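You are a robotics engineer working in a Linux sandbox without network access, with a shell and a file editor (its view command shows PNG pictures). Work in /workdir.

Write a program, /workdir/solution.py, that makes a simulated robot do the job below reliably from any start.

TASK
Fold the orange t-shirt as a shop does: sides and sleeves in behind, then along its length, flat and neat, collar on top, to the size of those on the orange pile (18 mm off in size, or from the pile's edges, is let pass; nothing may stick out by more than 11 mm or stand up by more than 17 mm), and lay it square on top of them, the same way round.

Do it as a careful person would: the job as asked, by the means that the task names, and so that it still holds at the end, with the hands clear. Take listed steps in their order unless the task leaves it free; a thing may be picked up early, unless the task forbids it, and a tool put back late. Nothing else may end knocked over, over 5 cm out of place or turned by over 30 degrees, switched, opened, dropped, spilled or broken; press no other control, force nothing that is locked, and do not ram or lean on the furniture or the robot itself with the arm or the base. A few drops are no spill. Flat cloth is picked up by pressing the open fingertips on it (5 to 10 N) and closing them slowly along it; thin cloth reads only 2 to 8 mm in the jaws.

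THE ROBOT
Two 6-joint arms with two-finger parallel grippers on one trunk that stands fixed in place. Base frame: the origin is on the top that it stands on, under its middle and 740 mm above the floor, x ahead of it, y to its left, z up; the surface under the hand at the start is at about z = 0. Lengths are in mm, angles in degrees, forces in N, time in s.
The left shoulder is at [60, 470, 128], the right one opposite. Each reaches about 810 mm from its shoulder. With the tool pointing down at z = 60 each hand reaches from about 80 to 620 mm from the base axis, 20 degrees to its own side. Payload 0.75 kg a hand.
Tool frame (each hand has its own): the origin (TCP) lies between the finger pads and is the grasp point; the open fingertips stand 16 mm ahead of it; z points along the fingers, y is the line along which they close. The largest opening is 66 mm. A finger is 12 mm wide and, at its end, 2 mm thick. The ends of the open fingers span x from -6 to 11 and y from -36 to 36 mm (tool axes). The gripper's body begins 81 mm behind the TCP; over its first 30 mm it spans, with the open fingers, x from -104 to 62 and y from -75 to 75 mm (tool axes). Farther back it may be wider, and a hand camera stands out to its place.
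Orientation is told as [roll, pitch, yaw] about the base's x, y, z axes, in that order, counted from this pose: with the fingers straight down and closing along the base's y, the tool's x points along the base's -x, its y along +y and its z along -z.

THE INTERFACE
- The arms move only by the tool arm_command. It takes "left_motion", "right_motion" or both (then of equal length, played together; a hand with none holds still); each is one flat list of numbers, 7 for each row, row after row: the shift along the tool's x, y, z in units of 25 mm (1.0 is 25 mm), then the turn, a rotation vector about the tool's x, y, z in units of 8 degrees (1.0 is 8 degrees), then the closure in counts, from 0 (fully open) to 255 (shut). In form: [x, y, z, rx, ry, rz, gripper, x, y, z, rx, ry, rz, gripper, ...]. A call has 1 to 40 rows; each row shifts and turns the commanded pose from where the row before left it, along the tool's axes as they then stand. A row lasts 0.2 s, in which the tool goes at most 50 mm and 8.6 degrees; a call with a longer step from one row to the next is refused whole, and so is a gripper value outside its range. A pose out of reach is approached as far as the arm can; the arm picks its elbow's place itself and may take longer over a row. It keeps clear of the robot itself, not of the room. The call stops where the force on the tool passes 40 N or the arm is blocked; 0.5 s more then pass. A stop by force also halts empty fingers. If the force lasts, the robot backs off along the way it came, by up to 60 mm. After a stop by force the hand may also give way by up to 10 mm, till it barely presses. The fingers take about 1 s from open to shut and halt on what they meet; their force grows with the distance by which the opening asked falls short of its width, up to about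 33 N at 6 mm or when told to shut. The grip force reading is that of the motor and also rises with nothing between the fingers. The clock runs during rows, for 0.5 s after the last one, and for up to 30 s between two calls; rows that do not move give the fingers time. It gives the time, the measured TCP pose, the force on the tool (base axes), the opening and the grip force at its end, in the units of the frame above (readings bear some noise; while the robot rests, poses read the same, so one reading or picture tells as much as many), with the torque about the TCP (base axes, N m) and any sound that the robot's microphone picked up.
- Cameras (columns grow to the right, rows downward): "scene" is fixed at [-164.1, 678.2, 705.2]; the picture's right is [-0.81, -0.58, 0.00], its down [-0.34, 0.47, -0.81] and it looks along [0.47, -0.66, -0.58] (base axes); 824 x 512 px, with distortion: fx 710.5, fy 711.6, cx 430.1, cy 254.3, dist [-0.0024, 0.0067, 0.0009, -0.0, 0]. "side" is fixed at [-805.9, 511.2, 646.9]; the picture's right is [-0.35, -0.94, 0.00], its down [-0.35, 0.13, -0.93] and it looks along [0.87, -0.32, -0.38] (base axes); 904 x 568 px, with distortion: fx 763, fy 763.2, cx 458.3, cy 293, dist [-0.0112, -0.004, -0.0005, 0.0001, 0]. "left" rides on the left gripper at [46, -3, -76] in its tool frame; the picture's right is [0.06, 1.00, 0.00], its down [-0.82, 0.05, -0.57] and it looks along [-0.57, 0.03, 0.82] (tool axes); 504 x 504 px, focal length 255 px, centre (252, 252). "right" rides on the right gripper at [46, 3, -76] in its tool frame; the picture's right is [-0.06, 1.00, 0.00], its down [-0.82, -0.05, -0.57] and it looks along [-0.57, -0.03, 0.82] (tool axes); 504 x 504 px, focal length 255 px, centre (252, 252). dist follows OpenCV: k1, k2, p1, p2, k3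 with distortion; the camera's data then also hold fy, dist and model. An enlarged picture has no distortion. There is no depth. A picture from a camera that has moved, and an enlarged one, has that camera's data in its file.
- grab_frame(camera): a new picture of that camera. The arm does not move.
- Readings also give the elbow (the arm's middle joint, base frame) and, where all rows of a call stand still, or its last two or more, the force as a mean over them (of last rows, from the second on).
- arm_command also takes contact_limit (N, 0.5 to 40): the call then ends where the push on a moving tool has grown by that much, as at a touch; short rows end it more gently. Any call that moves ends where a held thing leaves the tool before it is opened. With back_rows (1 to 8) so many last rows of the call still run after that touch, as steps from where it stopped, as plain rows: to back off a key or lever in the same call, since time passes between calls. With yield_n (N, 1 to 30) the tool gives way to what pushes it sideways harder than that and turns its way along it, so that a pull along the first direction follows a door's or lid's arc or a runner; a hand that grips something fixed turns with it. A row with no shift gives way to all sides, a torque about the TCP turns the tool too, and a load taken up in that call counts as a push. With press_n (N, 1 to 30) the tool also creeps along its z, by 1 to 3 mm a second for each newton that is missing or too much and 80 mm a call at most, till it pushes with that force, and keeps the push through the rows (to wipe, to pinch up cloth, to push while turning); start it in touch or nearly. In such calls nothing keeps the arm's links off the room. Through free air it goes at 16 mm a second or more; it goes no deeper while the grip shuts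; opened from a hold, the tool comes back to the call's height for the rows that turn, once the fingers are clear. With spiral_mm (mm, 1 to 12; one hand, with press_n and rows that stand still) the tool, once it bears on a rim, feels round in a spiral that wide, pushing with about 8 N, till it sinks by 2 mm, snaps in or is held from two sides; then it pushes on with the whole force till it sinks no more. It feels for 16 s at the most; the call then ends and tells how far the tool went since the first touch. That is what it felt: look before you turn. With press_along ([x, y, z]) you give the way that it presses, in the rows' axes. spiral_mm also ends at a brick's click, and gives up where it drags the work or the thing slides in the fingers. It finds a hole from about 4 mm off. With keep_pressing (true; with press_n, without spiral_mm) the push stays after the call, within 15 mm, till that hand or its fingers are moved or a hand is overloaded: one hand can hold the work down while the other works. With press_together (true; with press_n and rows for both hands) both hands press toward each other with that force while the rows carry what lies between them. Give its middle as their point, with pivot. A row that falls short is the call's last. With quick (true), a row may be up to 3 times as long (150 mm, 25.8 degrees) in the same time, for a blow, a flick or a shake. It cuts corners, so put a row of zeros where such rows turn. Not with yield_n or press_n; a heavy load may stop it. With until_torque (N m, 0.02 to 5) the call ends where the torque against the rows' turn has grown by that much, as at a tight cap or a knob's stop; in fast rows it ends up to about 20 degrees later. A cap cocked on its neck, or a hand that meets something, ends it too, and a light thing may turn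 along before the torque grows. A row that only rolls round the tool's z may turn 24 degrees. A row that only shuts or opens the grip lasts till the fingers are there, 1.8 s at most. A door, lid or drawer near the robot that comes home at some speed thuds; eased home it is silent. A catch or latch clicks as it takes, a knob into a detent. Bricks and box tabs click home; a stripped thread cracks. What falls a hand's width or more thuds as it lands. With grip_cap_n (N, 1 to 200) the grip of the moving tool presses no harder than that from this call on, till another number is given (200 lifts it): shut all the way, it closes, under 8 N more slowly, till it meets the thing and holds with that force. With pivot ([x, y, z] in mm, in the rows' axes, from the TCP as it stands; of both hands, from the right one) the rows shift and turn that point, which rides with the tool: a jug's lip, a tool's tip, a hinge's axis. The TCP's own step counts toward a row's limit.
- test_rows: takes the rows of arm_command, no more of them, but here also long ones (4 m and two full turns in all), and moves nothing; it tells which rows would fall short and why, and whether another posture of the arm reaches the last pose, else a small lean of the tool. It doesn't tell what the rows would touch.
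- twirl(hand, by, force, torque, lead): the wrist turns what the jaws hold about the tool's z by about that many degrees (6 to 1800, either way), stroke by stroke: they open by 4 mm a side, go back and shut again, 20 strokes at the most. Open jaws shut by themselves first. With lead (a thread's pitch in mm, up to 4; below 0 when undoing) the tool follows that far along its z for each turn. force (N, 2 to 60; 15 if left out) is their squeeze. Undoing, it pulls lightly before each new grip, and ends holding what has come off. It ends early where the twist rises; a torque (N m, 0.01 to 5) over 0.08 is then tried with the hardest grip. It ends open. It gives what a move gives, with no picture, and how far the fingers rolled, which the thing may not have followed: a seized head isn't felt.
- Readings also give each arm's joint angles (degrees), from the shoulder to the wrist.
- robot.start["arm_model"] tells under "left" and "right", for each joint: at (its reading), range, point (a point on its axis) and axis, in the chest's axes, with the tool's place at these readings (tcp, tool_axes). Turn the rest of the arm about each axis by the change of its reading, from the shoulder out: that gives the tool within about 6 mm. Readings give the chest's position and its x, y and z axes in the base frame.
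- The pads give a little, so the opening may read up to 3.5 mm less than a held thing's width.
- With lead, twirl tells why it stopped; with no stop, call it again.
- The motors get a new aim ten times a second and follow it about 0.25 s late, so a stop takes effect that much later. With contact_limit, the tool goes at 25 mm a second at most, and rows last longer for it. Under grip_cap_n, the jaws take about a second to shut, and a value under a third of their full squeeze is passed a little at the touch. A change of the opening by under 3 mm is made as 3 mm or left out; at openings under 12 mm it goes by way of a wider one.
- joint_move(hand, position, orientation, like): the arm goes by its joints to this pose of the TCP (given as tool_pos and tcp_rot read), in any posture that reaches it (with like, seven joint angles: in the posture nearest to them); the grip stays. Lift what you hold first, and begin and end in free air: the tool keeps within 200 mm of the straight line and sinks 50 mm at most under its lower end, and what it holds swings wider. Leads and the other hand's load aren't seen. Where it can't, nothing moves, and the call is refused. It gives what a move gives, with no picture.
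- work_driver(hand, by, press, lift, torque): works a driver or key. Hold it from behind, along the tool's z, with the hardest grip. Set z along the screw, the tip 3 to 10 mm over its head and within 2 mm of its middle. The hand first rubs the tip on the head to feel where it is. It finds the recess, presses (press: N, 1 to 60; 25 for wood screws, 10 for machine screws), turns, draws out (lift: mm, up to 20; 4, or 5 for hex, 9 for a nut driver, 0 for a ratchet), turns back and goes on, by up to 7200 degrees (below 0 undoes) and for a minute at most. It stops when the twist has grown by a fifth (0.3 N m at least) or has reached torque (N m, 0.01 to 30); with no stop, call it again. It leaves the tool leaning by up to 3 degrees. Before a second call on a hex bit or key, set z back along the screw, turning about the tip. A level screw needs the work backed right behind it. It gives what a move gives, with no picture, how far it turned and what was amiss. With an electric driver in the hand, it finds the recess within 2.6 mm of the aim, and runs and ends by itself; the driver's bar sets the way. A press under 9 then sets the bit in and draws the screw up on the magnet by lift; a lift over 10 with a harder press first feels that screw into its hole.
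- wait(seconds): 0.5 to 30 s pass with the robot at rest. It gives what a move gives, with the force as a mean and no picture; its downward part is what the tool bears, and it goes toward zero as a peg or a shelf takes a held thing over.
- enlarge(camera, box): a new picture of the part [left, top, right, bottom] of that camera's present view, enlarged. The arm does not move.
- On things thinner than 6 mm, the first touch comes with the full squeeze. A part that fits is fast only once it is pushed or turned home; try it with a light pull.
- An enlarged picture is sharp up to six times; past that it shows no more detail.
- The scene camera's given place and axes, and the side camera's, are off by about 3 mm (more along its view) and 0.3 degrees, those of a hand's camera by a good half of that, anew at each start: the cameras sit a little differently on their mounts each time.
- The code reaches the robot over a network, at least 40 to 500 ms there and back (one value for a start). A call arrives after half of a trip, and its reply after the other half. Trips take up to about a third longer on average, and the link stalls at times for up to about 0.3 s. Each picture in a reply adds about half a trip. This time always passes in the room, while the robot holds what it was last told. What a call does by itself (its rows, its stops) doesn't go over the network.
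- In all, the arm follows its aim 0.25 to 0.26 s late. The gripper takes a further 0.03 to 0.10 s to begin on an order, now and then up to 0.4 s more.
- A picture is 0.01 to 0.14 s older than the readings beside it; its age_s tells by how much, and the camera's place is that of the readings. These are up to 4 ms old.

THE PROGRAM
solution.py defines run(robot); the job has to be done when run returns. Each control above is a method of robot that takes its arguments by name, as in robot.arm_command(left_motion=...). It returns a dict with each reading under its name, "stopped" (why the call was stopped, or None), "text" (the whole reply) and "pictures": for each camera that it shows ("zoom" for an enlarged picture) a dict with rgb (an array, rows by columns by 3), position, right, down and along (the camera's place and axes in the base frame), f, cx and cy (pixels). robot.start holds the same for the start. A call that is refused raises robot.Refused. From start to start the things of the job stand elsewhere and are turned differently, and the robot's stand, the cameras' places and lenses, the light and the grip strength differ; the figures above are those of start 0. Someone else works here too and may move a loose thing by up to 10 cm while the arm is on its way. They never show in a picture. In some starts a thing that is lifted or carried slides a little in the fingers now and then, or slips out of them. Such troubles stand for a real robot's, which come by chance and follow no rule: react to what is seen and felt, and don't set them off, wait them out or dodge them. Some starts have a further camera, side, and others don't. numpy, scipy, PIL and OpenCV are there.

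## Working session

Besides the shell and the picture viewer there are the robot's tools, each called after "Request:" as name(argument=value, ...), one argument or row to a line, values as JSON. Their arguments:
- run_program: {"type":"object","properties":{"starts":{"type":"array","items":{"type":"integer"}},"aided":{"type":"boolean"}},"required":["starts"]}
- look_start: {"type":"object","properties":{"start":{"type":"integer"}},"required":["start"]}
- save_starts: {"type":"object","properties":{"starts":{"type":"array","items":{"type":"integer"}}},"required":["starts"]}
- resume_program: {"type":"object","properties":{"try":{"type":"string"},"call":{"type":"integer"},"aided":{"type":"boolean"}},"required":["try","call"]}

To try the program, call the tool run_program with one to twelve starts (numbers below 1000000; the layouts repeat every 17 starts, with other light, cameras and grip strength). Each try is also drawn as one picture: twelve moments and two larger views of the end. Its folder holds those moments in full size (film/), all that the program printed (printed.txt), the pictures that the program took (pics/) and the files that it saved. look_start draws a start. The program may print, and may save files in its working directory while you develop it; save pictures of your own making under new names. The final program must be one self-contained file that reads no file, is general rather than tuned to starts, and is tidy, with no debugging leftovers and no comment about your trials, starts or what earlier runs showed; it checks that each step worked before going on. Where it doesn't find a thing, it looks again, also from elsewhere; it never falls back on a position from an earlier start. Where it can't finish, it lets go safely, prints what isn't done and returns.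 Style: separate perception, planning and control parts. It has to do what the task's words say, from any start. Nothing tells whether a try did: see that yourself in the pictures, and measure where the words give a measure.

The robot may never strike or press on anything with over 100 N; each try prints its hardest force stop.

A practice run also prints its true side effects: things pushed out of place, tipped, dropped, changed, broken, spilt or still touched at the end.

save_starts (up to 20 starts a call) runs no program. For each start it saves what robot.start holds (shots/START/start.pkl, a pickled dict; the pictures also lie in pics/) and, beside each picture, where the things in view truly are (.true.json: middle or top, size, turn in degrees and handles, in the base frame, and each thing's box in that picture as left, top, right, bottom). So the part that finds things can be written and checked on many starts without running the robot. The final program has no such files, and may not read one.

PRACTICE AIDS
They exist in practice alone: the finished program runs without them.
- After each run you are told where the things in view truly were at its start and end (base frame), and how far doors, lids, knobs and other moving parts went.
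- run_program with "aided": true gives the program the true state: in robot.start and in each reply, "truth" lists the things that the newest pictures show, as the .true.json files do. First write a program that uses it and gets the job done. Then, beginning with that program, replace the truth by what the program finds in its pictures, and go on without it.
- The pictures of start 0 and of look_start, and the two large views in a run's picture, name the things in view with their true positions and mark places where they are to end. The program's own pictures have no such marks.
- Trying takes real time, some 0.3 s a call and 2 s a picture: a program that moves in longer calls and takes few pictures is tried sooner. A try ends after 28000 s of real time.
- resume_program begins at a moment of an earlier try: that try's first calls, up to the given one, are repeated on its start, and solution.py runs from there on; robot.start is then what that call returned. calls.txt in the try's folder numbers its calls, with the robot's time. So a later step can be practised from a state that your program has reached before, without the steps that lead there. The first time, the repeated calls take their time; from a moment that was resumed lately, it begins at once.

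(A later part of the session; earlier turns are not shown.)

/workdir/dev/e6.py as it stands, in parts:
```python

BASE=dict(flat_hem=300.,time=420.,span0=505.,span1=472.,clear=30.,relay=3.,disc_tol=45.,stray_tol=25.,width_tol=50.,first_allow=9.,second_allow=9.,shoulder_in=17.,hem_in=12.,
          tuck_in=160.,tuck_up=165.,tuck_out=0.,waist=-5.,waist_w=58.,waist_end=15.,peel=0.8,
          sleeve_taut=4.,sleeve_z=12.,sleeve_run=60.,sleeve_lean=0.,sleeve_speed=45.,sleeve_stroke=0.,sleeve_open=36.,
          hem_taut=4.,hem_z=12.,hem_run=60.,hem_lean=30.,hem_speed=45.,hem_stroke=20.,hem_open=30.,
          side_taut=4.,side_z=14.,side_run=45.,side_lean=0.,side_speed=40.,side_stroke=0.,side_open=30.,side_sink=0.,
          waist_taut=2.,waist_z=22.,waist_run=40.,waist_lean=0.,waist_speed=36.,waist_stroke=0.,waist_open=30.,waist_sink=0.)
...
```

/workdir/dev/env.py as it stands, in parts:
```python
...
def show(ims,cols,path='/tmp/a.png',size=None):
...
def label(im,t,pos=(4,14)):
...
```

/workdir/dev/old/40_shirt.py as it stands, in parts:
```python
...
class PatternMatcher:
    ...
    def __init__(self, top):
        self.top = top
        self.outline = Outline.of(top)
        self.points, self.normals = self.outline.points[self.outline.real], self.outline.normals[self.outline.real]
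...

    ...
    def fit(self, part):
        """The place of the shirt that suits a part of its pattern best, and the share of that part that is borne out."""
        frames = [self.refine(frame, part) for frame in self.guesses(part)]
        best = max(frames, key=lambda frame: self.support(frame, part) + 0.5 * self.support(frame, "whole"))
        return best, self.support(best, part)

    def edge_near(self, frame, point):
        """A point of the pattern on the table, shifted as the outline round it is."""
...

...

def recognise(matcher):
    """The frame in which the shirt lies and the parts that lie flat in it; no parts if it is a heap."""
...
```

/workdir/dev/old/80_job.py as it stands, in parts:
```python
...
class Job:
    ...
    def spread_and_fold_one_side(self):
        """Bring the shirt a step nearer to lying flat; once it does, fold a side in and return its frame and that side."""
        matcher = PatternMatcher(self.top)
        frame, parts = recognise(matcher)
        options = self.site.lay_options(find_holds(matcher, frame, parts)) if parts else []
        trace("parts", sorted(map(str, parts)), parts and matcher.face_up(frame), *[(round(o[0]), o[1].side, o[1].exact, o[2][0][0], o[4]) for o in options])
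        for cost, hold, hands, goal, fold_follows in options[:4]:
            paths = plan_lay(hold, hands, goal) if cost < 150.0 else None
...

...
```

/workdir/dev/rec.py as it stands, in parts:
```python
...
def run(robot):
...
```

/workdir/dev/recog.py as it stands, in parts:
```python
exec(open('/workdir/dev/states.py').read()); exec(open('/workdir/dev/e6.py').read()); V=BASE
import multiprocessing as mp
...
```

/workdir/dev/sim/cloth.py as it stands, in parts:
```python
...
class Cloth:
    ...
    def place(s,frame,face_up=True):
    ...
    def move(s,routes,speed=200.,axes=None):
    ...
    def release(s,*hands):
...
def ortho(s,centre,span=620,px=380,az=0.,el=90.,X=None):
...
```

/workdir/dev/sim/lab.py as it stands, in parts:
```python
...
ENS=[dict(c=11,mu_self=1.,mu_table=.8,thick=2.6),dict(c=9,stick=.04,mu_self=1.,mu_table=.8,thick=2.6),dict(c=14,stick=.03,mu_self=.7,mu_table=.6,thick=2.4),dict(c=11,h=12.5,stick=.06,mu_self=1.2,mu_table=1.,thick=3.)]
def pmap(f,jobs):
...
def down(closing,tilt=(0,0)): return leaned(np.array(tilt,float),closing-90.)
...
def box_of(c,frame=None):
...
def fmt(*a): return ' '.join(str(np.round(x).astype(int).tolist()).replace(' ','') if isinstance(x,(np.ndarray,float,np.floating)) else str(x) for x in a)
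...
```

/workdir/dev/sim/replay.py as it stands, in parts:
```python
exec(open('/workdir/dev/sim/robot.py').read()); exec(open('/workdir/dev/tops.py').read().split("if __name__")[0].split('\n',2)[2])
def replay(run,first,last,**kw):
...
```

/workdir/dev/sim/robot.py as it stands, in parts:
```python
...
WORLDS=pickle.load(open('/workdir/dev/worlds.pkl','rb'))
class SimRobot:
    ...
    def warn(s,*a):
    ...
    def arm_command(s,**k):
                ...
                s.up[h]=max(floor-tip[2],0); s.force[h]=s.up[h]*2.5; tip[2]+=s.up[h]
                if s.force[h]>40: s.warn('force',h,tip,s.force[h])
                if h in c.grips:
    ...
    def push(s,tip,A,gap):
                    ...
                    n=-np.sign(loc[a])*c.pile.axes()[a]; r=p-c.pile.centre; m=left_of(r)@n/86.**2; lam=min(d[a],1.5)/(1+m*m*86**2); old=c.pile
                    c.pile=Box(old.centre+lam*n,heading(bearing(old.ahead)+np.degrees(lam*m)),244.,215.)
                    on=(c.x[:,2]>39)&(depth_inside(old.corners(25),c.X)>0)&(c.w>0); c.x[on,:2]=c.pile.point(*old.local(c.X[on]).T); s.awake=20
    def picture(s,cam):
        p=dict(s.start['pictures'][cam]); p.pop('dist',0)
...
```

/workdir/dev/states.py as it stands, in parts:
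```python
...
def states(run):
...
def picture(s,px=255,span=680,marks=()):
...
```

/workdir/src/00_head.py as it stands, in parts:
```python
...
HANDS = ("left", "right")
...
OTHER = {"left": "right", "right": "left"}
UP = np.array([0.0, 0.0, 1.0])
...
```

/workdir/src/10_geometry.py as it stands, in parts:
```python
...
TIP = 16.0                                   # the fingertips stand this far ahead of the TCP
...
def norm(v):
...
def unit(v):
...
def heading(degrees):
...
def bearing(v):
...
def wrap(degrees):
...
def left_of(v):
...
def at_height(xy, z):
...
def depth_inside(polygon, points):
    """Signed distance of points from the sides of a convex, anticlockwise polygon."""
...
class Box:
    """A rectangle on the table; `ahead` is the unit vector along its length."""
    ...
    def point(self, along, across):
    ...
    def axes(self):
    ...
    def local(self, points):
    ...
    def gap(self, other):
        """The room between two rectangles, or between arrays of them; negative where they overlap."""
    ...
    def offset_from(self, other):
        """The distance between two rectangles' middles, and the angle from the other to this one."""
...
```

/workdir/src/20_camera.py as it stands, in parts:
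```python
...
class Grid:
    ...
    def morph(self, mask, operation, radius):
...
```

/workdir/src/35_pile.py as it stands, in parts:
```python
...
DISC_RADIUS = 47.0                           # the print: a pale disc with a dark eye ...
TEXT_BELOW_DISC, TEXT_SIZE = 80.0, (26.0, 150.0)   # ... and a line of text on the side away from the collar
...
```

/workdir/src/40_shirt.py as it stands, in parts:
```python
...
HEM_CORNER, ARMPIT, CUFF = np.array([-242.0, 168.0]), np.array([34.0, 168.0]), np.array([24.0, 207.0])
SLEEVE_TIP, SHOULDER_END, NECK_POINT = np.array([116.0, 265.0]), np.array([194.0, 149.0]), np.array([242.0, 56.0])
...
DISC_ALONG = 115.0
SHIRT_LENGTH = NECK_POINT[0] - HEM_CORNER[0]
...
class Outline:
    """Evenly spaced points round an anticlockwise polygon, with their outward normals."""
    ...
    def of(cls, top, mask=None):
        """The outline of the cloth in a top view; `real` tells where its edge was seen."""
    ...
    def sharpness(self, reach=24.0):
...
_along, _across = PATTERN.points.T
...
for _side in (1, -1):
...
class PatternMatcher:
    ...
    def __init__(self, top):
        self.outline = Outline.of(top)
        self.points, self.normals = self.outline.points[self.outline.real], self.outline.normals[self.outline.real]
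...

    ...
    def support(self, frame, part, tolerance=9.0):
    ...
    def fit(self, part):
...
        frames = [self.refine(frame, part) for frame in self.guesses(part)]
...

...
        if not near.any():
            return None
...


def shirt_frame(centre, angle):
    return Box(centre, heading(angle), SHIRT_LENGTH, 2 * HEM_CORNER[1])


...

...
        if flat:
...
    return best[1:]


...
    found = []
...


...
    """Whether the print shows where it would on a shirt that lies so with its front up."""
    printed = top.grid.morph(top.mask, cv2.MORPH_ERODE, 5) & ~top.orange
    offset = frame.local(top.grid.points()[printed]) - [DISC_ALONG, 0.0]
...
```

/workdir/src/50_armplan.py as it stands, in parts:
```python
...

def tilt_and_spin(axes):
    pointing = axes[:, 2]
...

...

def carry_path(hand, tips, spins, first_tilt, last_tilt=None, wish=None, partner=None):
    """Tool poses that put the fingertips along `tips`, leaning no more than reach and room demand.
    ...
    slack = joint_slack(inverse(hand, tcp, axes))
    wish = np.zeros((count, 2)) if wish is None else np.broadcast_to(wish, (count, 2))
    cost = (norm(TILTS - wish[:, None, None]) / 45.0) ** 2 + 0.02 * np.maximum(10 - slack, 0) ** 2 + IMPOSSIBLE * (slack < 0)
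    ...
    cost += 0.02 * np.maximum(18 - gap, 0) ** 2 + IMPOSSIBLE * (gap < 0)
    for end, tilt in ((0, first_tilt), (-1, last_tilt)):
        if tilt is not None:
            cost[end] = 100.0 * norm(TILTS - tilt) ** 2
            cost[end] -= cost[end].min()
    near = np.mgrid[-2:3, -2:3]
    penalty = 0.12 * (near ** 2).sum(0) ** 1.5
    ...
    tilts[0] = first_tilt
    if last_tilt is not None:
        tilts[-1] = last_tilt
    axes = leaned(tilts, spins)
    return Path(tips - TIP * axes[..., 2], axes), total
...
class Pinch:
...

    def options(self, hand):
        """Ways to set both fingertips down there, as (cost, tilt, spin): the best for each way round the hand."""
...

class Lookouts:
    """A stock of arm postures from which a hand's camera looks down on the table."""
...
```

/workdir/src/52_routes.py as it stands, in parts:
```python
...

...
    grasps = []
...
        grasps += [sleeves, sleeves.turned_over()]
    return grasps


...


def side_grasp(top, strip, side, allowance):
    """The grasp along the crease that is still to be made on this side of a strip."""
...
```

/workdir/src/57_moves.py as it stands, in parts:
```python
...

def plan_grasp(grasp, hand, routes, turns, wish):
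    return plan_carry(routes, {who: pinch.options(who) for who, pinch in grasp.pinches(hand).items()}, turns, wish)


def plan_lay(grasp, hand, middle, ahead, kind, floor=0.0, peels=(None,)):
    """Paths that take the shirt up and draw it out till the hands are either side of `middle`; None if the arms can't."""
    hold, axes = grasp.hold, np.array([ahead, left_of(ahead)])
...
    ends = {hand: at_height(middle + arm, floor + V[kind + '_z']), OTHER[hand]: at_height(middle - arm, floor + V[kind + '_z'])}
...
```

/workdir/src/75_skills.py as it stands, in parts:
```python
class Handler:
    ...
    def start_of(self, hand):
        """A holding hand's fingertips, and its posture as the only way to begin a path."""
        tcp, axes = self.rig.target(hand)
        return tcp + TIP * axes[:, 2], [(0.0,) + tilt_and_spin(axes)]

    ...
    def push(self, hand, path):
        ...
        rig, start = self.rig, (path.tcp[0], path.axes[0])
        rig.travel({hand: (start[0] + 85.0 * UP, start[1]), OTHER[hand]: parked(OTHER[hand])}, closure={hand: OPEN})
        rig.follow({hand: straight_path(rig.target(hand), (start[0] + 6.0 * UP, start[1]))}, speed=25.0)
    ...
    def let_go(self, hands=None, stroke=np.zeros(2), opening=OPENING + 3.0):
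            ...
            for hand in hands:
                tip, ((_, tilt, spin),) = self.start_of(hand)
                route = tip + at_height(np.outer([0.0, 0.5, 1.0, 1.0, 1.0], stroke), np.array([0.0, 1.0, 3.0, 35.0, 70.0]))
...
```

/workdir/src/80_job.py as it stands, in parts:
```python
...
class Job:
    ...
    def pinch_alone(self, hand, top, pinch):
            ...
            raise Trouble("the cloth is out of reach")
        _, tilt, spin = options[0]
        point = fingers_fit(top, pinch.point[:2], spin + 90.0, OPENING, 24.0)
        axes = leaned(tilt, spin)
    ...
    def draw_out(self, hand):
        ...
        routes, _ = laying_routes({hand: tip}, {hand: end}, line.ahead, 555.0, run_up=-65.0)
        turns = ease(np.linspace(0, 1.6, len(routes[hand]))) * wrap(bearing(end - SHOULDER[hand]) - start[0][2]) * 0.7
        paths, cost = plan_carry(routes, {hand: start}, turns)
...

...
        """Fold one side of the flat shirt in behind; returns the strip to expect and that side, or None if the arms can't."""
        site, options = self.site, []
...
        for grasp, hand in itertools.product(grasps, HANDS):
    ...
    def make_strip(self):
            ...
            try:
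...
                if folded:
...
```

View /tmp/a.png

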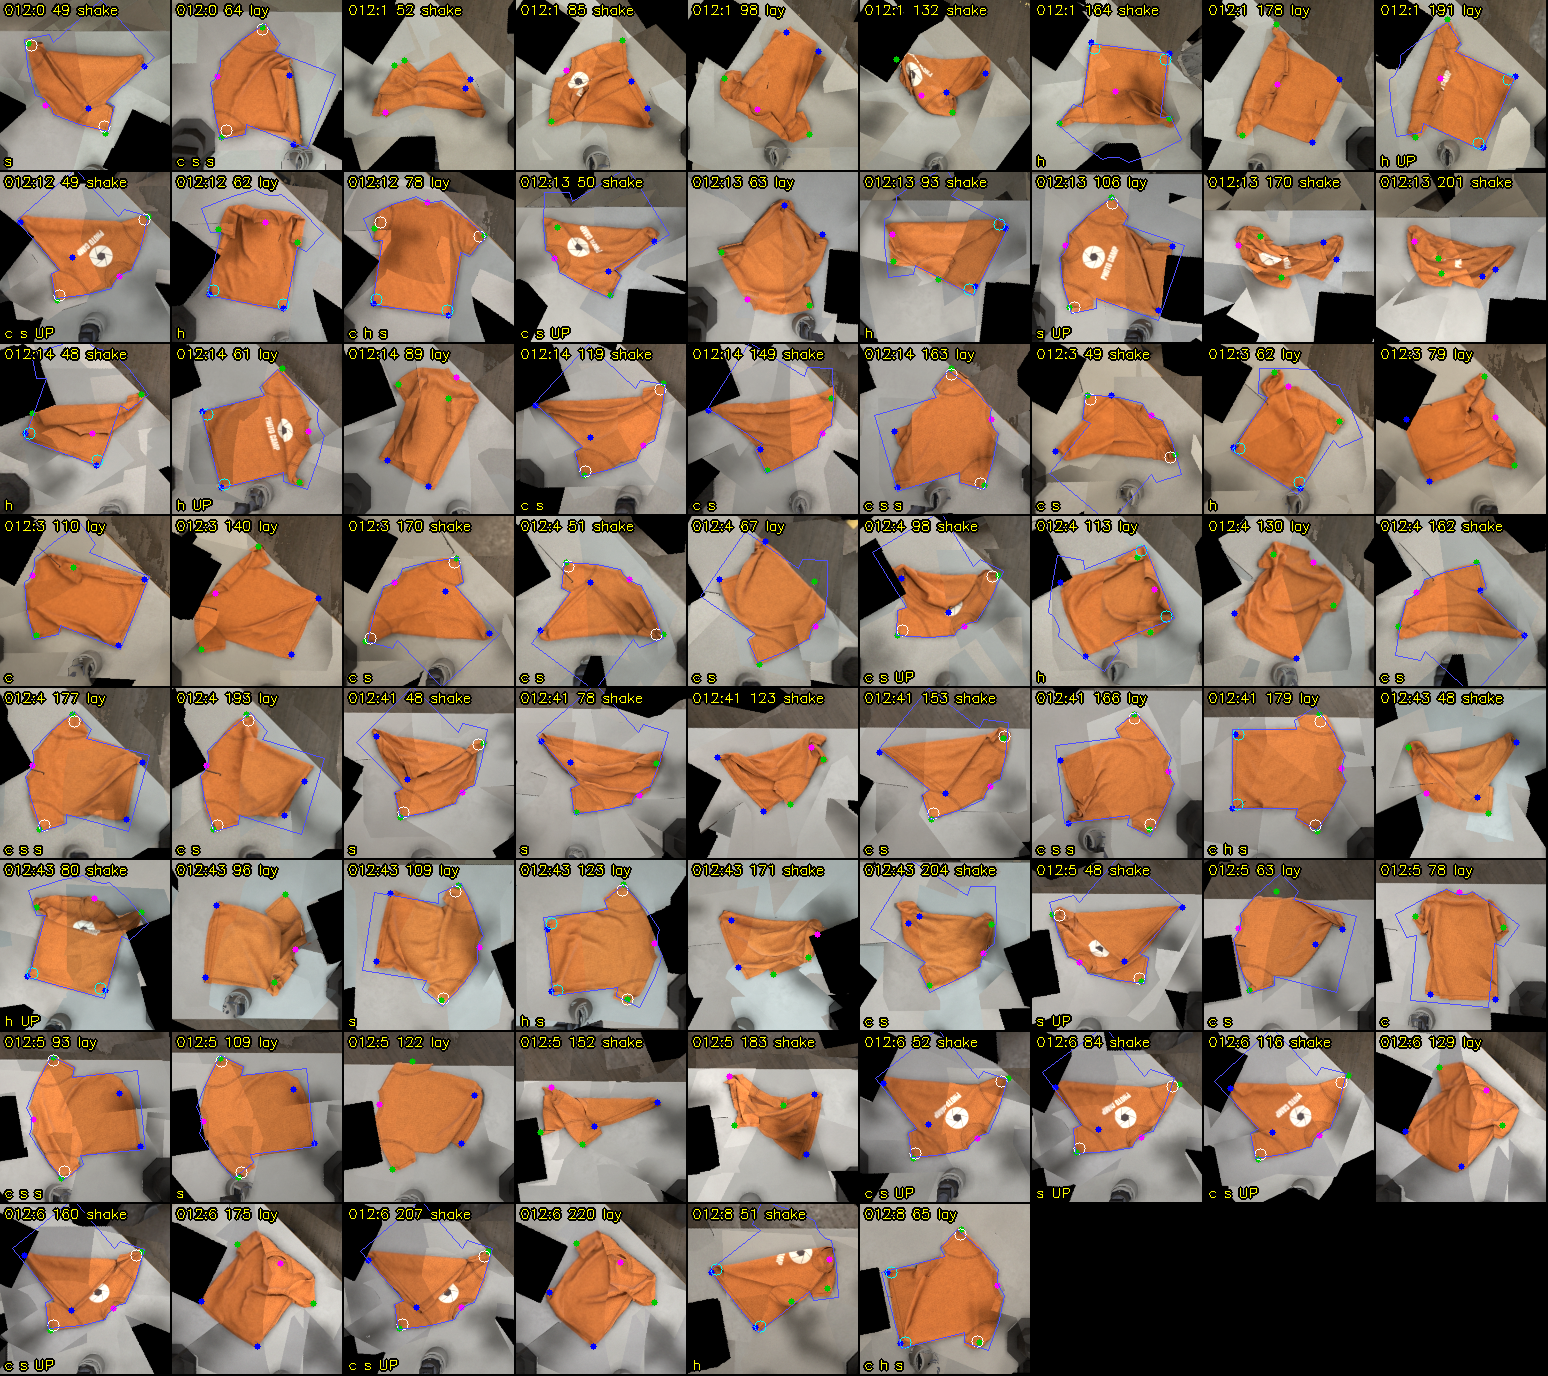

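```bash
cd /workdir; python3 - <<'E'
def sub(path,old,new,count=1):
    s=open(path).read(); assert old in s,(path,old[:60]); open(path,'w').write(s.replace(old,new,count))
s=open('src/40_shirt.py').read()
a=s.index('    def edge_near('); b=s.index('def shirt_frame(')
s=s[:a]+'''    def sleeve_tip(self, frame, side):
        """The end of a sleeve on the outline, whether it lies flat or crumpled; None if it is missing."""
        offsets = frame.local(self.points) * [1, side] - SLEEVE_TIP
        near = (norm(offsets) < 125.0) & (offsets[:, 0] > -75.0)
        if not near.any():
            return None
        return self.points[near][(offsets[near] @ [0.1, 1.0] - 0.2 * norm(offsets[near])).argmax()]


'''+s[b:]
s=s.replace('''PARTS = {"whole": np.ones(len(_along), bool), "collar": (_along > SHOULDER_END[0]) & (np.abs(_across) < 130),
         "hem": _along < HEM_CORNER[0] + 90}''','''PARTS = {"whole": np.ones(len(_along), bool), "collar": (_along > SHOULDER_END[0]) & (np.abs(_across) < 130)}''')
s=s[:s.index('def recognise(')]+'''def find_collar(matcher):
    """The shirt's frame as its collar or a shoulder shows it, and whether the collar lies flat; None in a heap."""
    needs = {"collar": (8.0, 0.85), ("shoulder", 1): (10.0, 0.78), ("shoulder", -1): (10.0, 0.78)}
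    best = 0.0, None, False
    for anchor in PARTS:
        frame = matcher.fit(anchor)
        own = {part: matcher.refine(frame, part) for part in needs}
        flat = [part for part, (tolerance, share) in needs.items() if matcher.support(own[part], part, tolerance) > share]
        if flat:
            frame = own[flat[0]]
            score = matcher.support(frame, "whole", 16.0) + 0.1 * len(flat)
            if score > best[0] and np.mean(depth_inside(frame.corners(110.0), matcher.points) > 0) > 0.97:
                best = score, frame, "collar" in flat
    return best[1:]


def find_hems(outline):
    """Frames for the straight edges between two square corners that could be the hem, the likeliest first."""
    points, count = outline.points, len(outline.points)
    sharp = outline.sharpness(32.0)[0]
    corners = np.nonzero((sharp > 48.0) & (sharp == ndimage.maximum_filter1d(sharp, 13, mode="wrap")) & outline.real)[0]
    found = []
    for first, last in itertools.permutations(corners, 2):
        width = norm(points[last] - points[first])
        if 255.0 < width < 352.0:
            ahead = left_of(unit(points[last] - points[first]))
            frame = Box((points[first] + points[last]) / 2 - HEM_CORNER[0] * ahead, ahead, SHIRT_LENGTH, width)
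            edge = frame.local(points[(first + np.arange((last - first) % count)) % count])[:, 0] - HEM_CORNER[0]
            sides = np.array([points[(first - 28) % count] - points[first], points[(last + 28) % count] - points[last]])
            slant = np.abs(wrap(bearing(sides) - bearing(ahead))).max()
            if np.abs(edge).max() < 26.0 and slant < 30.0 and frame.local(points)[:, 0].max() > 45.0:
                found.append((np.abs(edge).mean() + slant / 3 + abs(width - 2 * HEM_CORNER[1]) / 6, frame))
    return [frame for _, frame in sorted(found, key=lambda option: option[0])]


def face_up(top, frame):
    """Whether the print shows where it would on a shirt that lies so with its front up."""
    printed = top.grid.morph(top.mask, cv2.MORPH_ERODE, 5) & ~top.orange
    offset = frame.local(top.grid.points()[printed]) - [DISC_ALONG, 0.0]
    on_disc = norm(offset) < DISC_RADIUS + 25
    on_text = (np.abs(offset + [TEXT_BELOW_DISC, 0.0]) < np.array(TEXT_SIZE) / 2 + 14).all(1)
    return on_text.sum() * top.grid.step ** 2 > 300 and np.sum(on_disc | on_text) > 0.7 * len(offset)


class Sighting:
    """What a top view shows of the unfolded shirt: frames for its collar end and its hem, where these are found."""

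    def __init__(self, top):
        self.top, self.matcher = top, PatternMatcher(top)
        self.collar, collar_flat = find_collar(self.matcher)
        hems = [hem for hem in find_hems(self.matcher.outline) if self.collar is None or self.agree(hem, 90.0, 35.0)]
        self.hem = hems[0] if hems else None
        self.face_up = any(face_up(top, frame) for frame in (self.hem, self.collar) if frame)
        self.flat = bool(collar_flat and self.hem and self.agree(self.hem, 45.0, 14.0) and self.hem.width > V['flat_hem'])

    def agree(self, hem, distance, angle):
        return (np.abs(hem.offset_from(self.collar)) < [distance, angle]).all()
'''
s=s.replace('''        """The place of the shirt that suits a part of its pattern best, and the share of that part that is borne out."""''','''        """The place of the shirt that suits a part of its pattern best."""''')
s=s.replace('''        best = max(frames, key=lambda frame: self.support(frame, part) + 0.5 * self.support(frame, "whole"))
        return best, self.support(best, part)''','''        return max(frames, key=lambda frame: self.support(frame, part) + 0.5 * self.support(frame, "whole"))''')
s=s.replace("        self.top = top\n        self.outline = Outline.of(top)","        self.outline = Outline.of(top)")
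open('src/40_shirt.py','w').write(s)
s=open('src/52_routes.py').read()
a=s.index('def corner_grasp('); b=s.index('def side_grasp(')
s=s[:a]+'''def spreading_grasps(seen):
    """The grasps that bring the shirt nearer to lying flat with its front up."""
    grasps = []
    if seen.hem:
        along, across = BY_HEM.grips[0]
        hem = grasp_at(seen.top, BY_HEM, seen.hem, seen.hem.point(*pair(along, across + seen.hem.width / 2 - HEM_CORNER[1]).T))
        grasps.append(hem if seen.face_up else hem.turned_over())
    tips = [seen.matcher.sleeve_tip(seen.collar, side) for side in (1, -1)] if seen.collar else [None]
    if all(tip is not None for tip in tips):
        inward = (BY_SLEEVES.grips - pair(*SLEEVE_TIP)) @ seen.collar.axes()
        sleeves = grasp_at(seen.top, BY_SLEEVES, seen.collar, tips + inward)
        grasps += [sleeves, sleeves.turned_over()]
    return grasps


def strip_to_be(seen):
    """The part of a flat shirt that is left when its sides are folded in."""
    collar, hem = seen.collar.point(NECK_POINT[0], 0.0), seen.hem.point(HEM_CORNER[0], 0.0)
    return Box((collar + hem) / 2, unit(collar - hem), SHIRT_LENGTH, PACKET_WIDTH)


'''+s[b:]
open('src/52_routes.py','w').write(s)
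sub('src/80_job.py','def fold_first_side(self, parts):','def fold_first_side(self, strip):')
sub('src/80_job.py','strip, grasps = first_side_grasps(self.top, parts)',"grasps = [side_grasp(self.top, strip, side, V['first_allow']) for side in (1, -1)]")
sub('src/80_job.py','''                matcher = PatternMatcher(self.top)
                frame, parts = recognise(matcher)
                flat = {"collar", "hem"} <= set(parts) and matcher.face_up(frame)
                trace("parts", sorted(map(str, parts)), parts and matcher.face_up(frame))
                folded = self.fold_first_side(parts) if flat and tried.count(None) < 3 else None''','''                seen = Sighting(self.top)
                trace("seen", "collar" * bool(seen.collar), "hem" * bool(seen.hem), seen.hem and seen.hem.width, "up" * seen.face_up, "flat" * seen.flat)
                folded = self.fold_first_side(strip_to_be(seen)) if seen.flat and seen.face_up and tried.count(None) < 3 else None''')
sub('src/80_job.py','spreading_grasps(matcher, frame, parts)','spreading_grasps(seen)')
sub('src/57_moves.py','''    arm = unit(hold.grips[0] - hold.grips[1]) @ axes * (norm(grasp.points[0] - grasp.points[1]) / 2 + V[kind + '_taut'])''','''    span, line = norm(grasp.points[0] - grasp.points[1]), hold.grips[0] - hold.grips[1]
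    arm = unit(line) @ axes * (span / 2 + V[kind + '_taut'] + (hold is BY_HEM) * np.clip(norm(line) - span, 0.0, 16.0) / 2)''')
sub('dev/e6.py','BASE=dict(','BASE=dict(flat_hem=300.,')
E
cat > /tmp/v.py <<'E'
exec(open('/workdir/dev/states.py').read()); exec(open('/workdir/dev/e6.py').read()); V=BASE
import multiprocessing as mp
S=[s for p in sys.argv[1:] for r in sorted(glob.glob('/workdir/runs/'+p)) if os.path.exists(r+'/log.pkl') for s in states(r.split('/')[-1]) if s['tag'] in('shake','lay','spread','hem','sleeve','trouble')]
def go(k):
    s=S[k]; n=Sighting(s['top']); marks=[]
    for g in spreading_grasps(n)[:2]:
        for p in g.points: marks.append((p[:2],(0,255,255) if g.hold is BY_HEM else (255,255,255)))
    return label(picture(s,150,720,marks),'c '*bool(n.collar)+(f'h{n.hem.width:.0f} ' if n.hem else '')+'UP '*n.face_up+'FLAT'*n.flat,(4,145))
with mp.get_context('fork').Pool(2) as p: show(p.map(go,range(len(S))),10)
E
cp /tmp/v.py dev/recog.py; time python3 /tmp/v.py '012*'
```

```text
real	0m20.238s
user	0m38.012s
sys	0m0.832s
```

View /tmp/a.png

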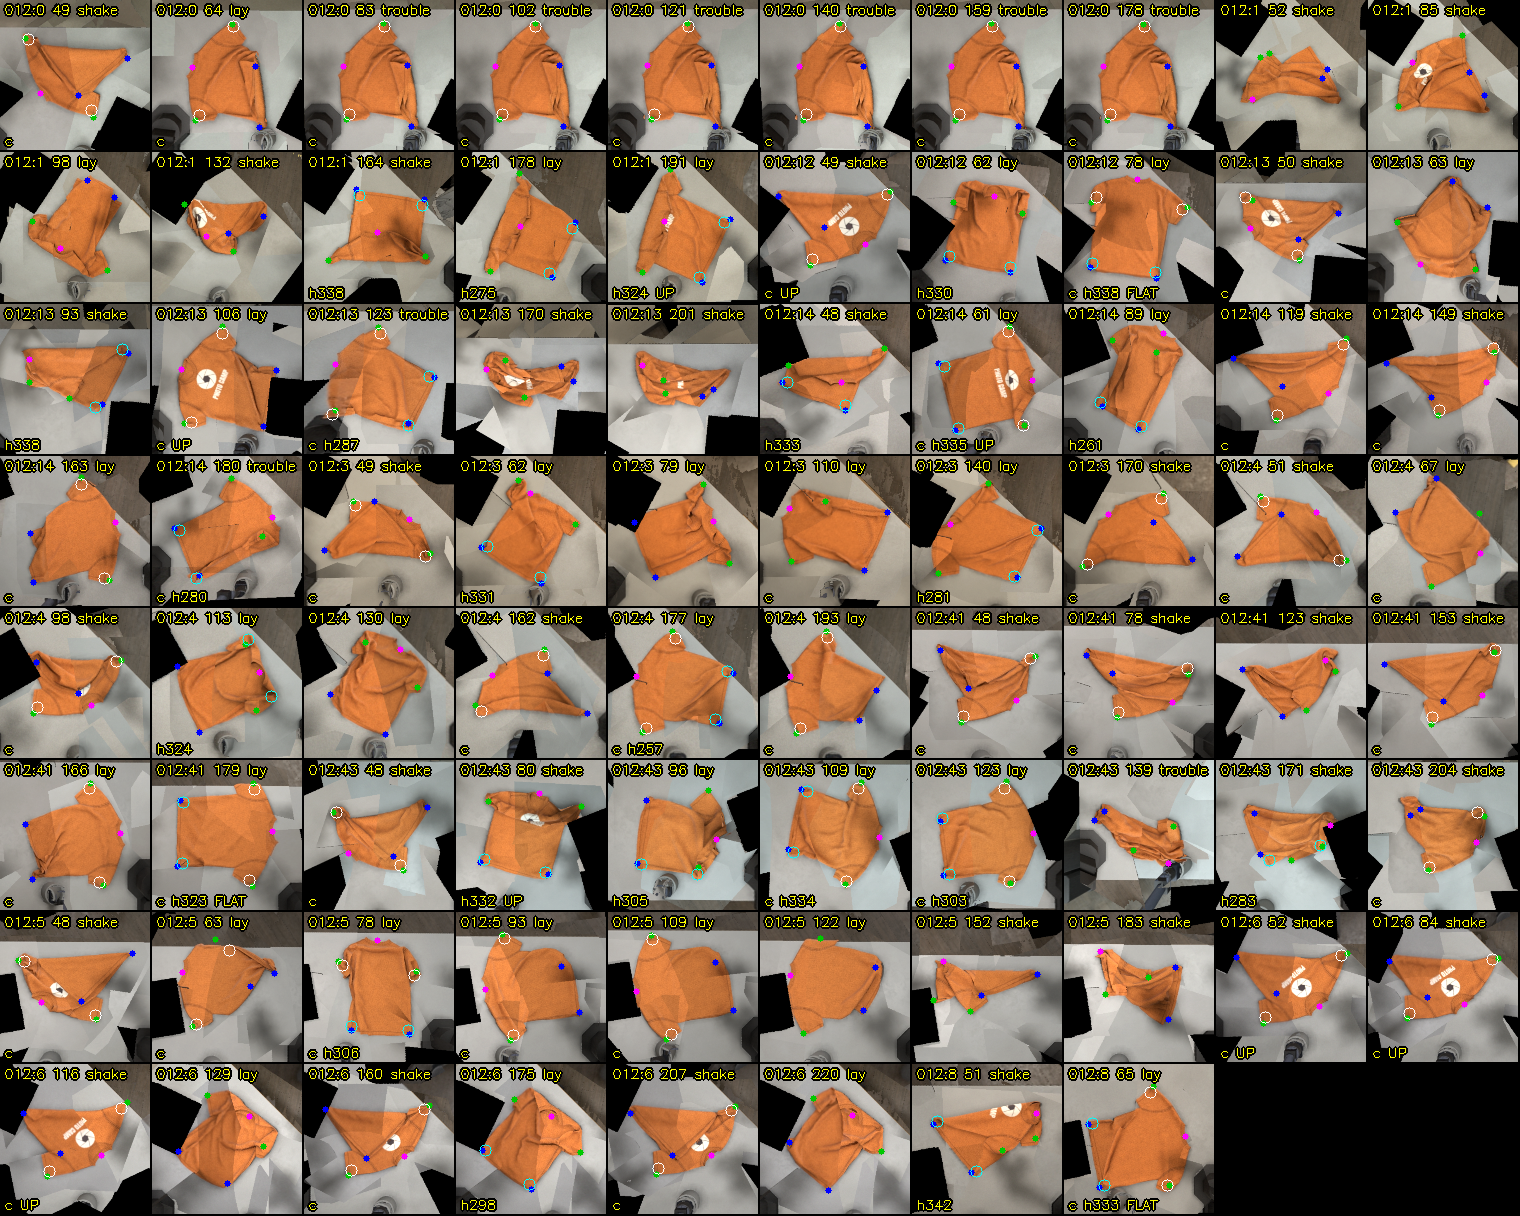

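```bash
cd /workdir; python3 - <<'E'
def sub(path,old,new,count=1):
    s=open(path).read(); assert old in s,(path,old[:60]); open(path,'w').write(s.replace(old,new,count))
sub('dev/sim/robot.py','''                if s.force[h]>40:''','''                if floor>40 and s.gap[h]>60 and i>0 and (s.force[h]>3 or k.get('press_n')):
                    s.move_pile(replace(c.pile,centre=c.pile.centre+0.93*(P.tcp[i]-P.tcp[i-1])[:2]))
                if s.force[h]>40:''')
sub('dev/sim/robot.py','''                    c.pile=Box(old.centre+lam*n,heading(bearing(old.ahead)+np.degrees(lam*m)),244.,215.)
                    on=(c.x[:,2]>39)&(depth_inside(old.corners(25),c.X)>0)&(c.w>0); c.x[on,:2]=c.pile.point(*old.local(c.X[on]).T); s.awake=20
''','''                    s.move_pile(Box(old.centre+lam*n,heading(bearing(old.ahead)+np.degrees(lam*m)),244.,215.))
    def move_pile(s,new):
        c=s.c; old=c.pile; c.pile=new; on=(c.x[:,2]>39)&(depth_inside(old.corners(25),c.X)>0)&(c.w>0); c.x[on,:2]=c.pile.point(*old.local(c.X[on]).T)
        if (depth_inside(new.corners(8),c.X[~on])>0).any(): s.awake=20
        if norm(new.local([0,0]).clip([-122,-107],[122,107])-new.local([0,0]))<44: s.warn('pile at post')
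''')
E
cat > dev/sim/job.py <<'E'
# usage: job.py state layouts...   closed loop on the surrogate
exec(open('/workdir/dev/sim/robot.py').read()); exec(open('/workdir/dev/sim/lab.py').read().split('\n',1)[1]); import traceback
SRC=''.join(open(f).read() for f in sorted(glob.glob('/workdir/src/*.py')))+open('/workdir/dev/e6.py').read()
def initial(kind,n,kw):
    table,pc,pa,heap=WORLDS[n%17]; rng=np.random.default_rng(n); c=Cloth(**kw); heap=np.array(heap,float).reshape(-1,3).mean(0)
    if kind=='heap':
        c.place(shirt_frame(heap[:2],rng.uniform(0,360)),rng.random()<.5); p=c.X[rng.integers(c.inner)]*[1,1,0]
        c.pinch({'left':(p,down(0))}); c.move({'left':[p,at_height(heap,560.),at_height(heap+rng.normal(0,40,3),250.),at_height(heap+rng.normal(0,30,3),70.)]},450); c.release()
    return c
def go(job):
    kind,n,var=job; out=[]; ims=[]; G={}; exec(compile(SRC,'sol','exec'),G); G['calibrate']=lambda *a:1.0; t0=time.time()
    c=initial(kind,n,ENS[var.get('cloth',n%4)]); G['V']={**G['BASE'],**var}
    if kind!='heap':
        table,pc,pa,heap=WORLDS[n%17]; site=G['Site'](table,G['Pile'](np.array(pc,float),heading(pa) if np.ndim(pa)==0 else np.array(pa),244.,215.,41.),G['Reach']())
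        c.place(site.placements.best(site.laying_cost(G['BY_HEM'],HANDS[n%2]))[0],kind=='up')
    r=SimRobot(n%17,c,slop=1.5,seed=n); r.extra={}; r.warn=lambda *a:(out.append('! '+fmt(*a)) if not out[-1].startswith('! '+a[0]) else 0)
    def trace(*a):
        out.append(fmt(round(r.t),*a))
        if a[0] in('inspect','stacked'):
            X=c.X; mid=(X.min(0)+X.max(0))[:2]/2; final=a[0]=='stacked'
            ims.append(label(ortho(c,c.pile.centre if final else mid,340 if final else 680,170,bearing(c.pile.ahead) if final else 0),fmt(n,round(r.t),a[0] if final else a[1])))
            if final: out.append('RESULT '+fmt(box_of(c,c.pile),c.X[:,2].max()-41))
    G['trace']=trace; G['truth']=lambda:0; out.append('')
    try: j=G['Job'](r); j.run()
    except G['Trouble'] as t: out.append('GAVE UP '+str(t))
    except Exception: out.append('ERROR '+traceback.format_exc()[-700:])
    out.append('END '+fmt(r.t,'pile',*c.pile.offset_from(r.home),box_of(c,c.pile),'real',time.time()-t0)); open(f'/tmp/job{n}.txt','w').write('\n'.join(out)); pickle.dump(ims,open(f'/tmp/job{n}.pkl','wb'))
    print(n,*[o for o in out if o.startswith(('!','RES','GAVE','ERR','END')) or 'trouble' in o.split()[1:2]],sep=' | ',flush=True); return ims
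if __name__=='__main__':
    var=eval(os.environ.get('VAR','{}')); R=pmap(go,[(sys.argv[1],int(n),var) for n in sys.argv[2:]]); show(sum(R,[]),9)
E
export OMP_NUM_THREADS=1 OPENBLAS_NUM_THREADS=1; time python3 dev/sim/job.py up 0 1 6 9 11 14; cat /tmp/job6.txt | cut -c1-170
```

```text
0 | GAVE UP the shirt and the pile were not found | END 36 pile 0 0 [-152,334,9,539] real 12
1 | GAVE UP the shirt and the pile were not found | END 36 pile 0 0 [-155,333,10,540] real 12
6 | GAVE UP the hands can't carry the shirt to the pile | END 99 pile 186 0 [-149,343,78,522] real 37
9 | GAVE UP the hands can't carry the shirt to the pile | END 96 pile 228 0 [-271,231,121,532] real 38
11 | GAVE UP the shirt and the pile were not found | END 36 pile 0 0 [-296,234,8,531] real 12
14 | GAVE UP the hands can't carry the shirt to the pile | END 119 pile 306 0 [-203,305,98,436] real 40

23 calib 100
23 pile [502,390] 156 240 225 40
23 seen collar hem 336 up flat
23 first options [(17, 1, 'l', False), (311, 1, 'l', True), (999, 1, 'r', False), (999, 1, 'r', True), (24, -1, 'l', False), (301, -1, 'l', True), (37, -1, 'r', False), (
23 lay plan side 45 36 105
23 first False left 1 [[492,164,0],[76,52,0]] [242,-16] 120
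32 pinched left [2,-1,-2] 3 [3,1] 9 right [0,3,-2] 3 [-41,0] 9
41 placed left [59,116,14] [0,0,0] [-35,-8] 0 right [278,-264,14] [0,0,0] [7,7] 0
53 inspect first 4
53 half 100 0 4 482 [-2,6] -241 211
53 tuck plan 4
53 second left [[236,208,0],[449,-163,0]] [249,-14] 120
60 pinched left [1,-2,-2] 3 [0,0] 10 right [2,2,-2] 3 [1,-3] 9
65 placed left [234,212,14] [0,0,0] [-7,-7] 0 right [451,-167,14] [0,0,0] [0,0] 0
75 inspect strip 4
75 strip 481 206 1 4 4 [1,-2]
82 pileat [505,396] 156 241 215 40 4
82 drag plan 0 [-45,195]
91 dragged [0,0,-2] 10
99 pileat [471,212] 156 244 215 40 4
99 lay plan waist 40 10104 36
99 lay plan waist 40 10095 36
99 lay plan waist 40 10078 36
99 lay plan waist 15 10103 36
99 lay plan waist 15 10094 36
99 lay plan waist 15 10077 36
GAVE UP the hands can't carry the shirt to the pile
END 99 pile 186 0 [-149,343,78,522] real 37
real	1m30.020s
user	2m21.586s
sys	0m7.713s
```

View /tmp/a.png

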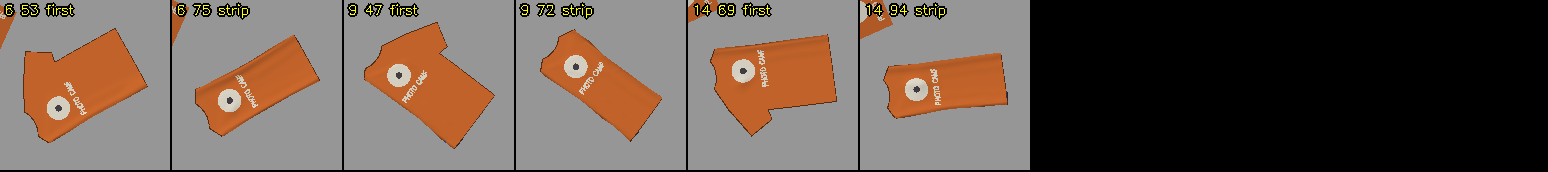

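```bash
cd /workdir; python3 - <<'E'
def sub(path,old,new,count=1):
    s=open(path).read(); assert old in s,(path,old[:60]); open(path,'w').write(s.replace(old,new,count))
s=open('src/50_armplan.py').read()
a=s.index('    def options(self, hand):'); b=s.index('class Lookouts')
s=s[:a]+'''    def options(self, hand, most=40):
        """Ways to set both fingertips down there, as arrays of costs, tilts and spins: one set for each way round the hand."""
        off, lean = (part.ravel() for part in np.meshgrid(
            np.linspace(-self.leeway, self.leeway, 2 * int(np.ceil(self.leeway / 7.5)) + 1), np.arange(-60.0, 61.0, TILT_STEP / 2)))
        sets = []
        for flip in (0.0, 180.0):
            spin = wrap(self.closing - 90.0 + off + flip)
            cost = pinch_cost(hand, self.point, spin, lean) + (off / min(self.leeway, 30.0)) ** 2
            best = np.argsort(cost)[:min(np.isfinite(cost).sum(), most)]
            if len(best):
                sets.append((cost[best], heading(spin[best]) * lean[best, None], spin[best]))
        return sorted(sets, key=lambda option: option[0][0])

    def cost(self, hand):
        return min([costs[0] for costs, _, _ in self.options(hand)], default=np.inf)


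def pinch_pairs(pinches):
    """Postures in which both hands make their pinches clear of each other, as (cost, tilt and spin by hand), the best first."""
    pairs = []
    for sets in itertools.product(*(pinches[hand].options(hand, 80) for hand in HANDS)):
        spheres = []
        for hand, (_, tilts, spins) in zip(HANDS, sets):
            axes = leaned(tilts, spins)
            spheres.append(arm_spheres(hand, pinches[hand].point - TIP * axes[..., 2], axes))
        gap = arms_gap(spheres[0][:, None], spheres[1])
        cost = sets[0][0][:, None] + sets[1][0] + 0.02 * np.maximum(32.0 - gap, 0) ** 2 + IMPOSSIBLE * (gap < 13.0)
        best = np.unravel_index(cost.argmin(), cost.shape)
        pairs.append((cost.min(), {hand: (tilts[k], spins[k]) for hand, (_, tilts, spins), k in zip(HANDS, sets, best)}))
    return sorted(pairs, key=lambda option: option[0])


def plan_carry(routes, postures, turns=0.0, wish=np.zeros(2)):
    """Paths for one or both hands along their fingertip routes, and the cost of them.

    `postures` gives each hand's first tilt and spin; `turns` is how far the cloth has turned at each point.
    Hands that are close together point their fingers at each other, which keeps their bodies apart.
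    """
    best = None, np.inf
    for order in itertools.permutations(routes):
        paths, total, partner = {}, 0.0, None
        for hand in order:
            (tilt, spin), found = postures[hand], (None, np.inf)
            across = (routes.get(OTHER[hand], routes[hand]) - routes[hand])[:, :2]
            inward = unit(across) * np.maximum(210.0 - norm(across), 0)[:, None] / 4.5
            for share in (1.0, 0.5, 0.0):
                twist = (1 - share) * np.abs(turns).max()
                if share == 1.0 or (twist > 0 and found[1] > AWKWARD):
                    path, effort = carry_path(hand, routes[hand], spin + share * turns, tilt, wish + inward, partner)
                    found = min(found, (path, twist + effort), key=lambda option: option[1])
            partner = paths[hand] = found[0]
            total += found[1]
        if total < best[1]:
            best = paths, total
        if best[1] < AWKWARD / 2:
            break
    return best


def plan_pinch_and_carry(pinches, routes, turns, wish):
    """The same from two pinches that are still to be made."""
    best = None, np.inf
    for cost, postures in pinch_pairs(pinches):
        if cost < min(best[1], AWKWARD) and best[1] > AWKWARD / 5:
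            paths, effort = plan_carry(routes, postures, turns, wish)
            best = min(best, (paths, cost + effort), key=lambda option: option[1])
    return best


'''+s[b:]
s=s.replace('def carry_path(hand, tips, spins, first_tilt, last_tilt=None, wish=None, partner=None):','def carry_path(hand, tips, spins, first_tilt, wish=np.zeros(2), partner=None):')
s=s.replace('wish = np.zeros((count, 2)) if wish is None else np.broadcast_to(wish, (count, 2))','wish = np.broadcast_to(wish, (count, 2))')
s=s.replace('''    for end, tilt in ((0, first_tilt), (-1, last_tilt)):
        if tilt is not None:
            cost[end] = 100.0 * norm(TILTS - tilt) ** 2
            cost[end] -= cost[end].min()
''','''    cost[0] = 100.0 * norm(TILTS - first_tilt) ** 2
    cost[0] -= cost[0].min()
''').replace('''    if last_tilt is not None:
        tilts[-1] = last_tilt
''','')
open('src/50_armplan.py','w').write(s)
sub('src/57_moves.py','''def plan_grasp(grasp, hand, routes, turns, wish):
    return plan_carry(routes, {who: pinch.options(who) for who, pinch in grasp.pinches(hand).items()}, turns, wish)


''','')
sub('src/57_moves.py','plan_grasp(grasp, hand, ','plan_pinch_and_carry(grasp.pinches(hand), ',2)
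sub('src/75_skills.py','''        """A holding hand's fingertips, and its posture as the only way to begin a path."""''','''        """A hand's fingertips, and its tilt and spin, from which its next path begins."""''')
sub('src/75_skills.py','[(0.0,) + tilt_and_spin(axes)]','tilt_and_spin(axes)')
sub('src/75_skills.py','tip, ((_, tilt, spin),) =','tip, (tilt, spin) =',2)
sub('src/80_job.py','''        _, tilt, spin = options[0]
''','''        _, tilt, spin = (part[0] for part in options[0])
''')
sub('src/80_job.py','start[0][2]','start[1]')
sub('dev/sim/job.py',"    G['trace']=trace;","    if kind!='heap': G['find_pile_and_shirt']=lambda v:(c.pile.centre,c.X[::20,:2])\n    G['trace']=trace;")
E
export OMP_NUM_THREADS=1 OPENBLAS_NUM_THREADS=1; time python3 dev/sim/job.py up 0 1 6 9 11 14; cat /tmp/job6.txt | cut -c1-170 | tail -16
```

```text
1 | GAVE UP the shirt and the pile were not found | END 74 pile 0 0 [-155,333,10,540] real 15
0 | GAVE UP the shirt and the pile were not found | END 74 pile 0 0 [-152,334,9,539] real 15
6 | RESULT [-132,119,-120,108] 43 | END 145 pile 44 0 [-134,117,-121,108] real 40
11 | GAVE UP the shirt and the pile were not found | END 74 pile 0 0 [-296,234,8,531] real 15
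14 | RESULT [-128,129,-129,115] 38 | END 149 pile 270 0 [-129,128,-131,112] real 42
9 | RESULT [-123,123,-97,109] 36 | END 143 pile 172 0 [-100,-69,26,56] real 169
83 drag plan 0 [-45,195]
92 dragged [0,0,-2] 10
100 pileat [472,211] 156 244 215 40 4
100 lay plan waist 40 41 36
100 stack [[204,-45,0],[305,13,0]] [252,-12] 120 [472,211] 156
109 pinched right [1,2,-2] 5 [6,5] 6 left [1,-2,-2] 5 [-26,-15] 11
117 placed right [545,113,64] [0,0,0] [30,45] 0 left [594,222,64] [0,0,0] [-2,-15] 0
128 pileat [476,217] 155 248 230 49 4
128 stacked [-2,-7] -1 248 230 49
RESULT [-132,119,-120,108] 43
128 push plan 2 left [52,-171] [34,-171]
137 pushed [0,0,4] [0,0,0]
142 pileat [552,377] 154 252 225 59 2
142 push plan -9223372036854775808 [52,7]
142 home 52 -2
END 145 pile 44 0 [-134,117,-121,108] real 40<string>:9: RuntimeWarning: invalid value encountered in cast
<string>:9: RuntimeWarning: invalid value encountered in cast

real	3m4.391s
user	4m44.440s
sys	0m8.244s
```

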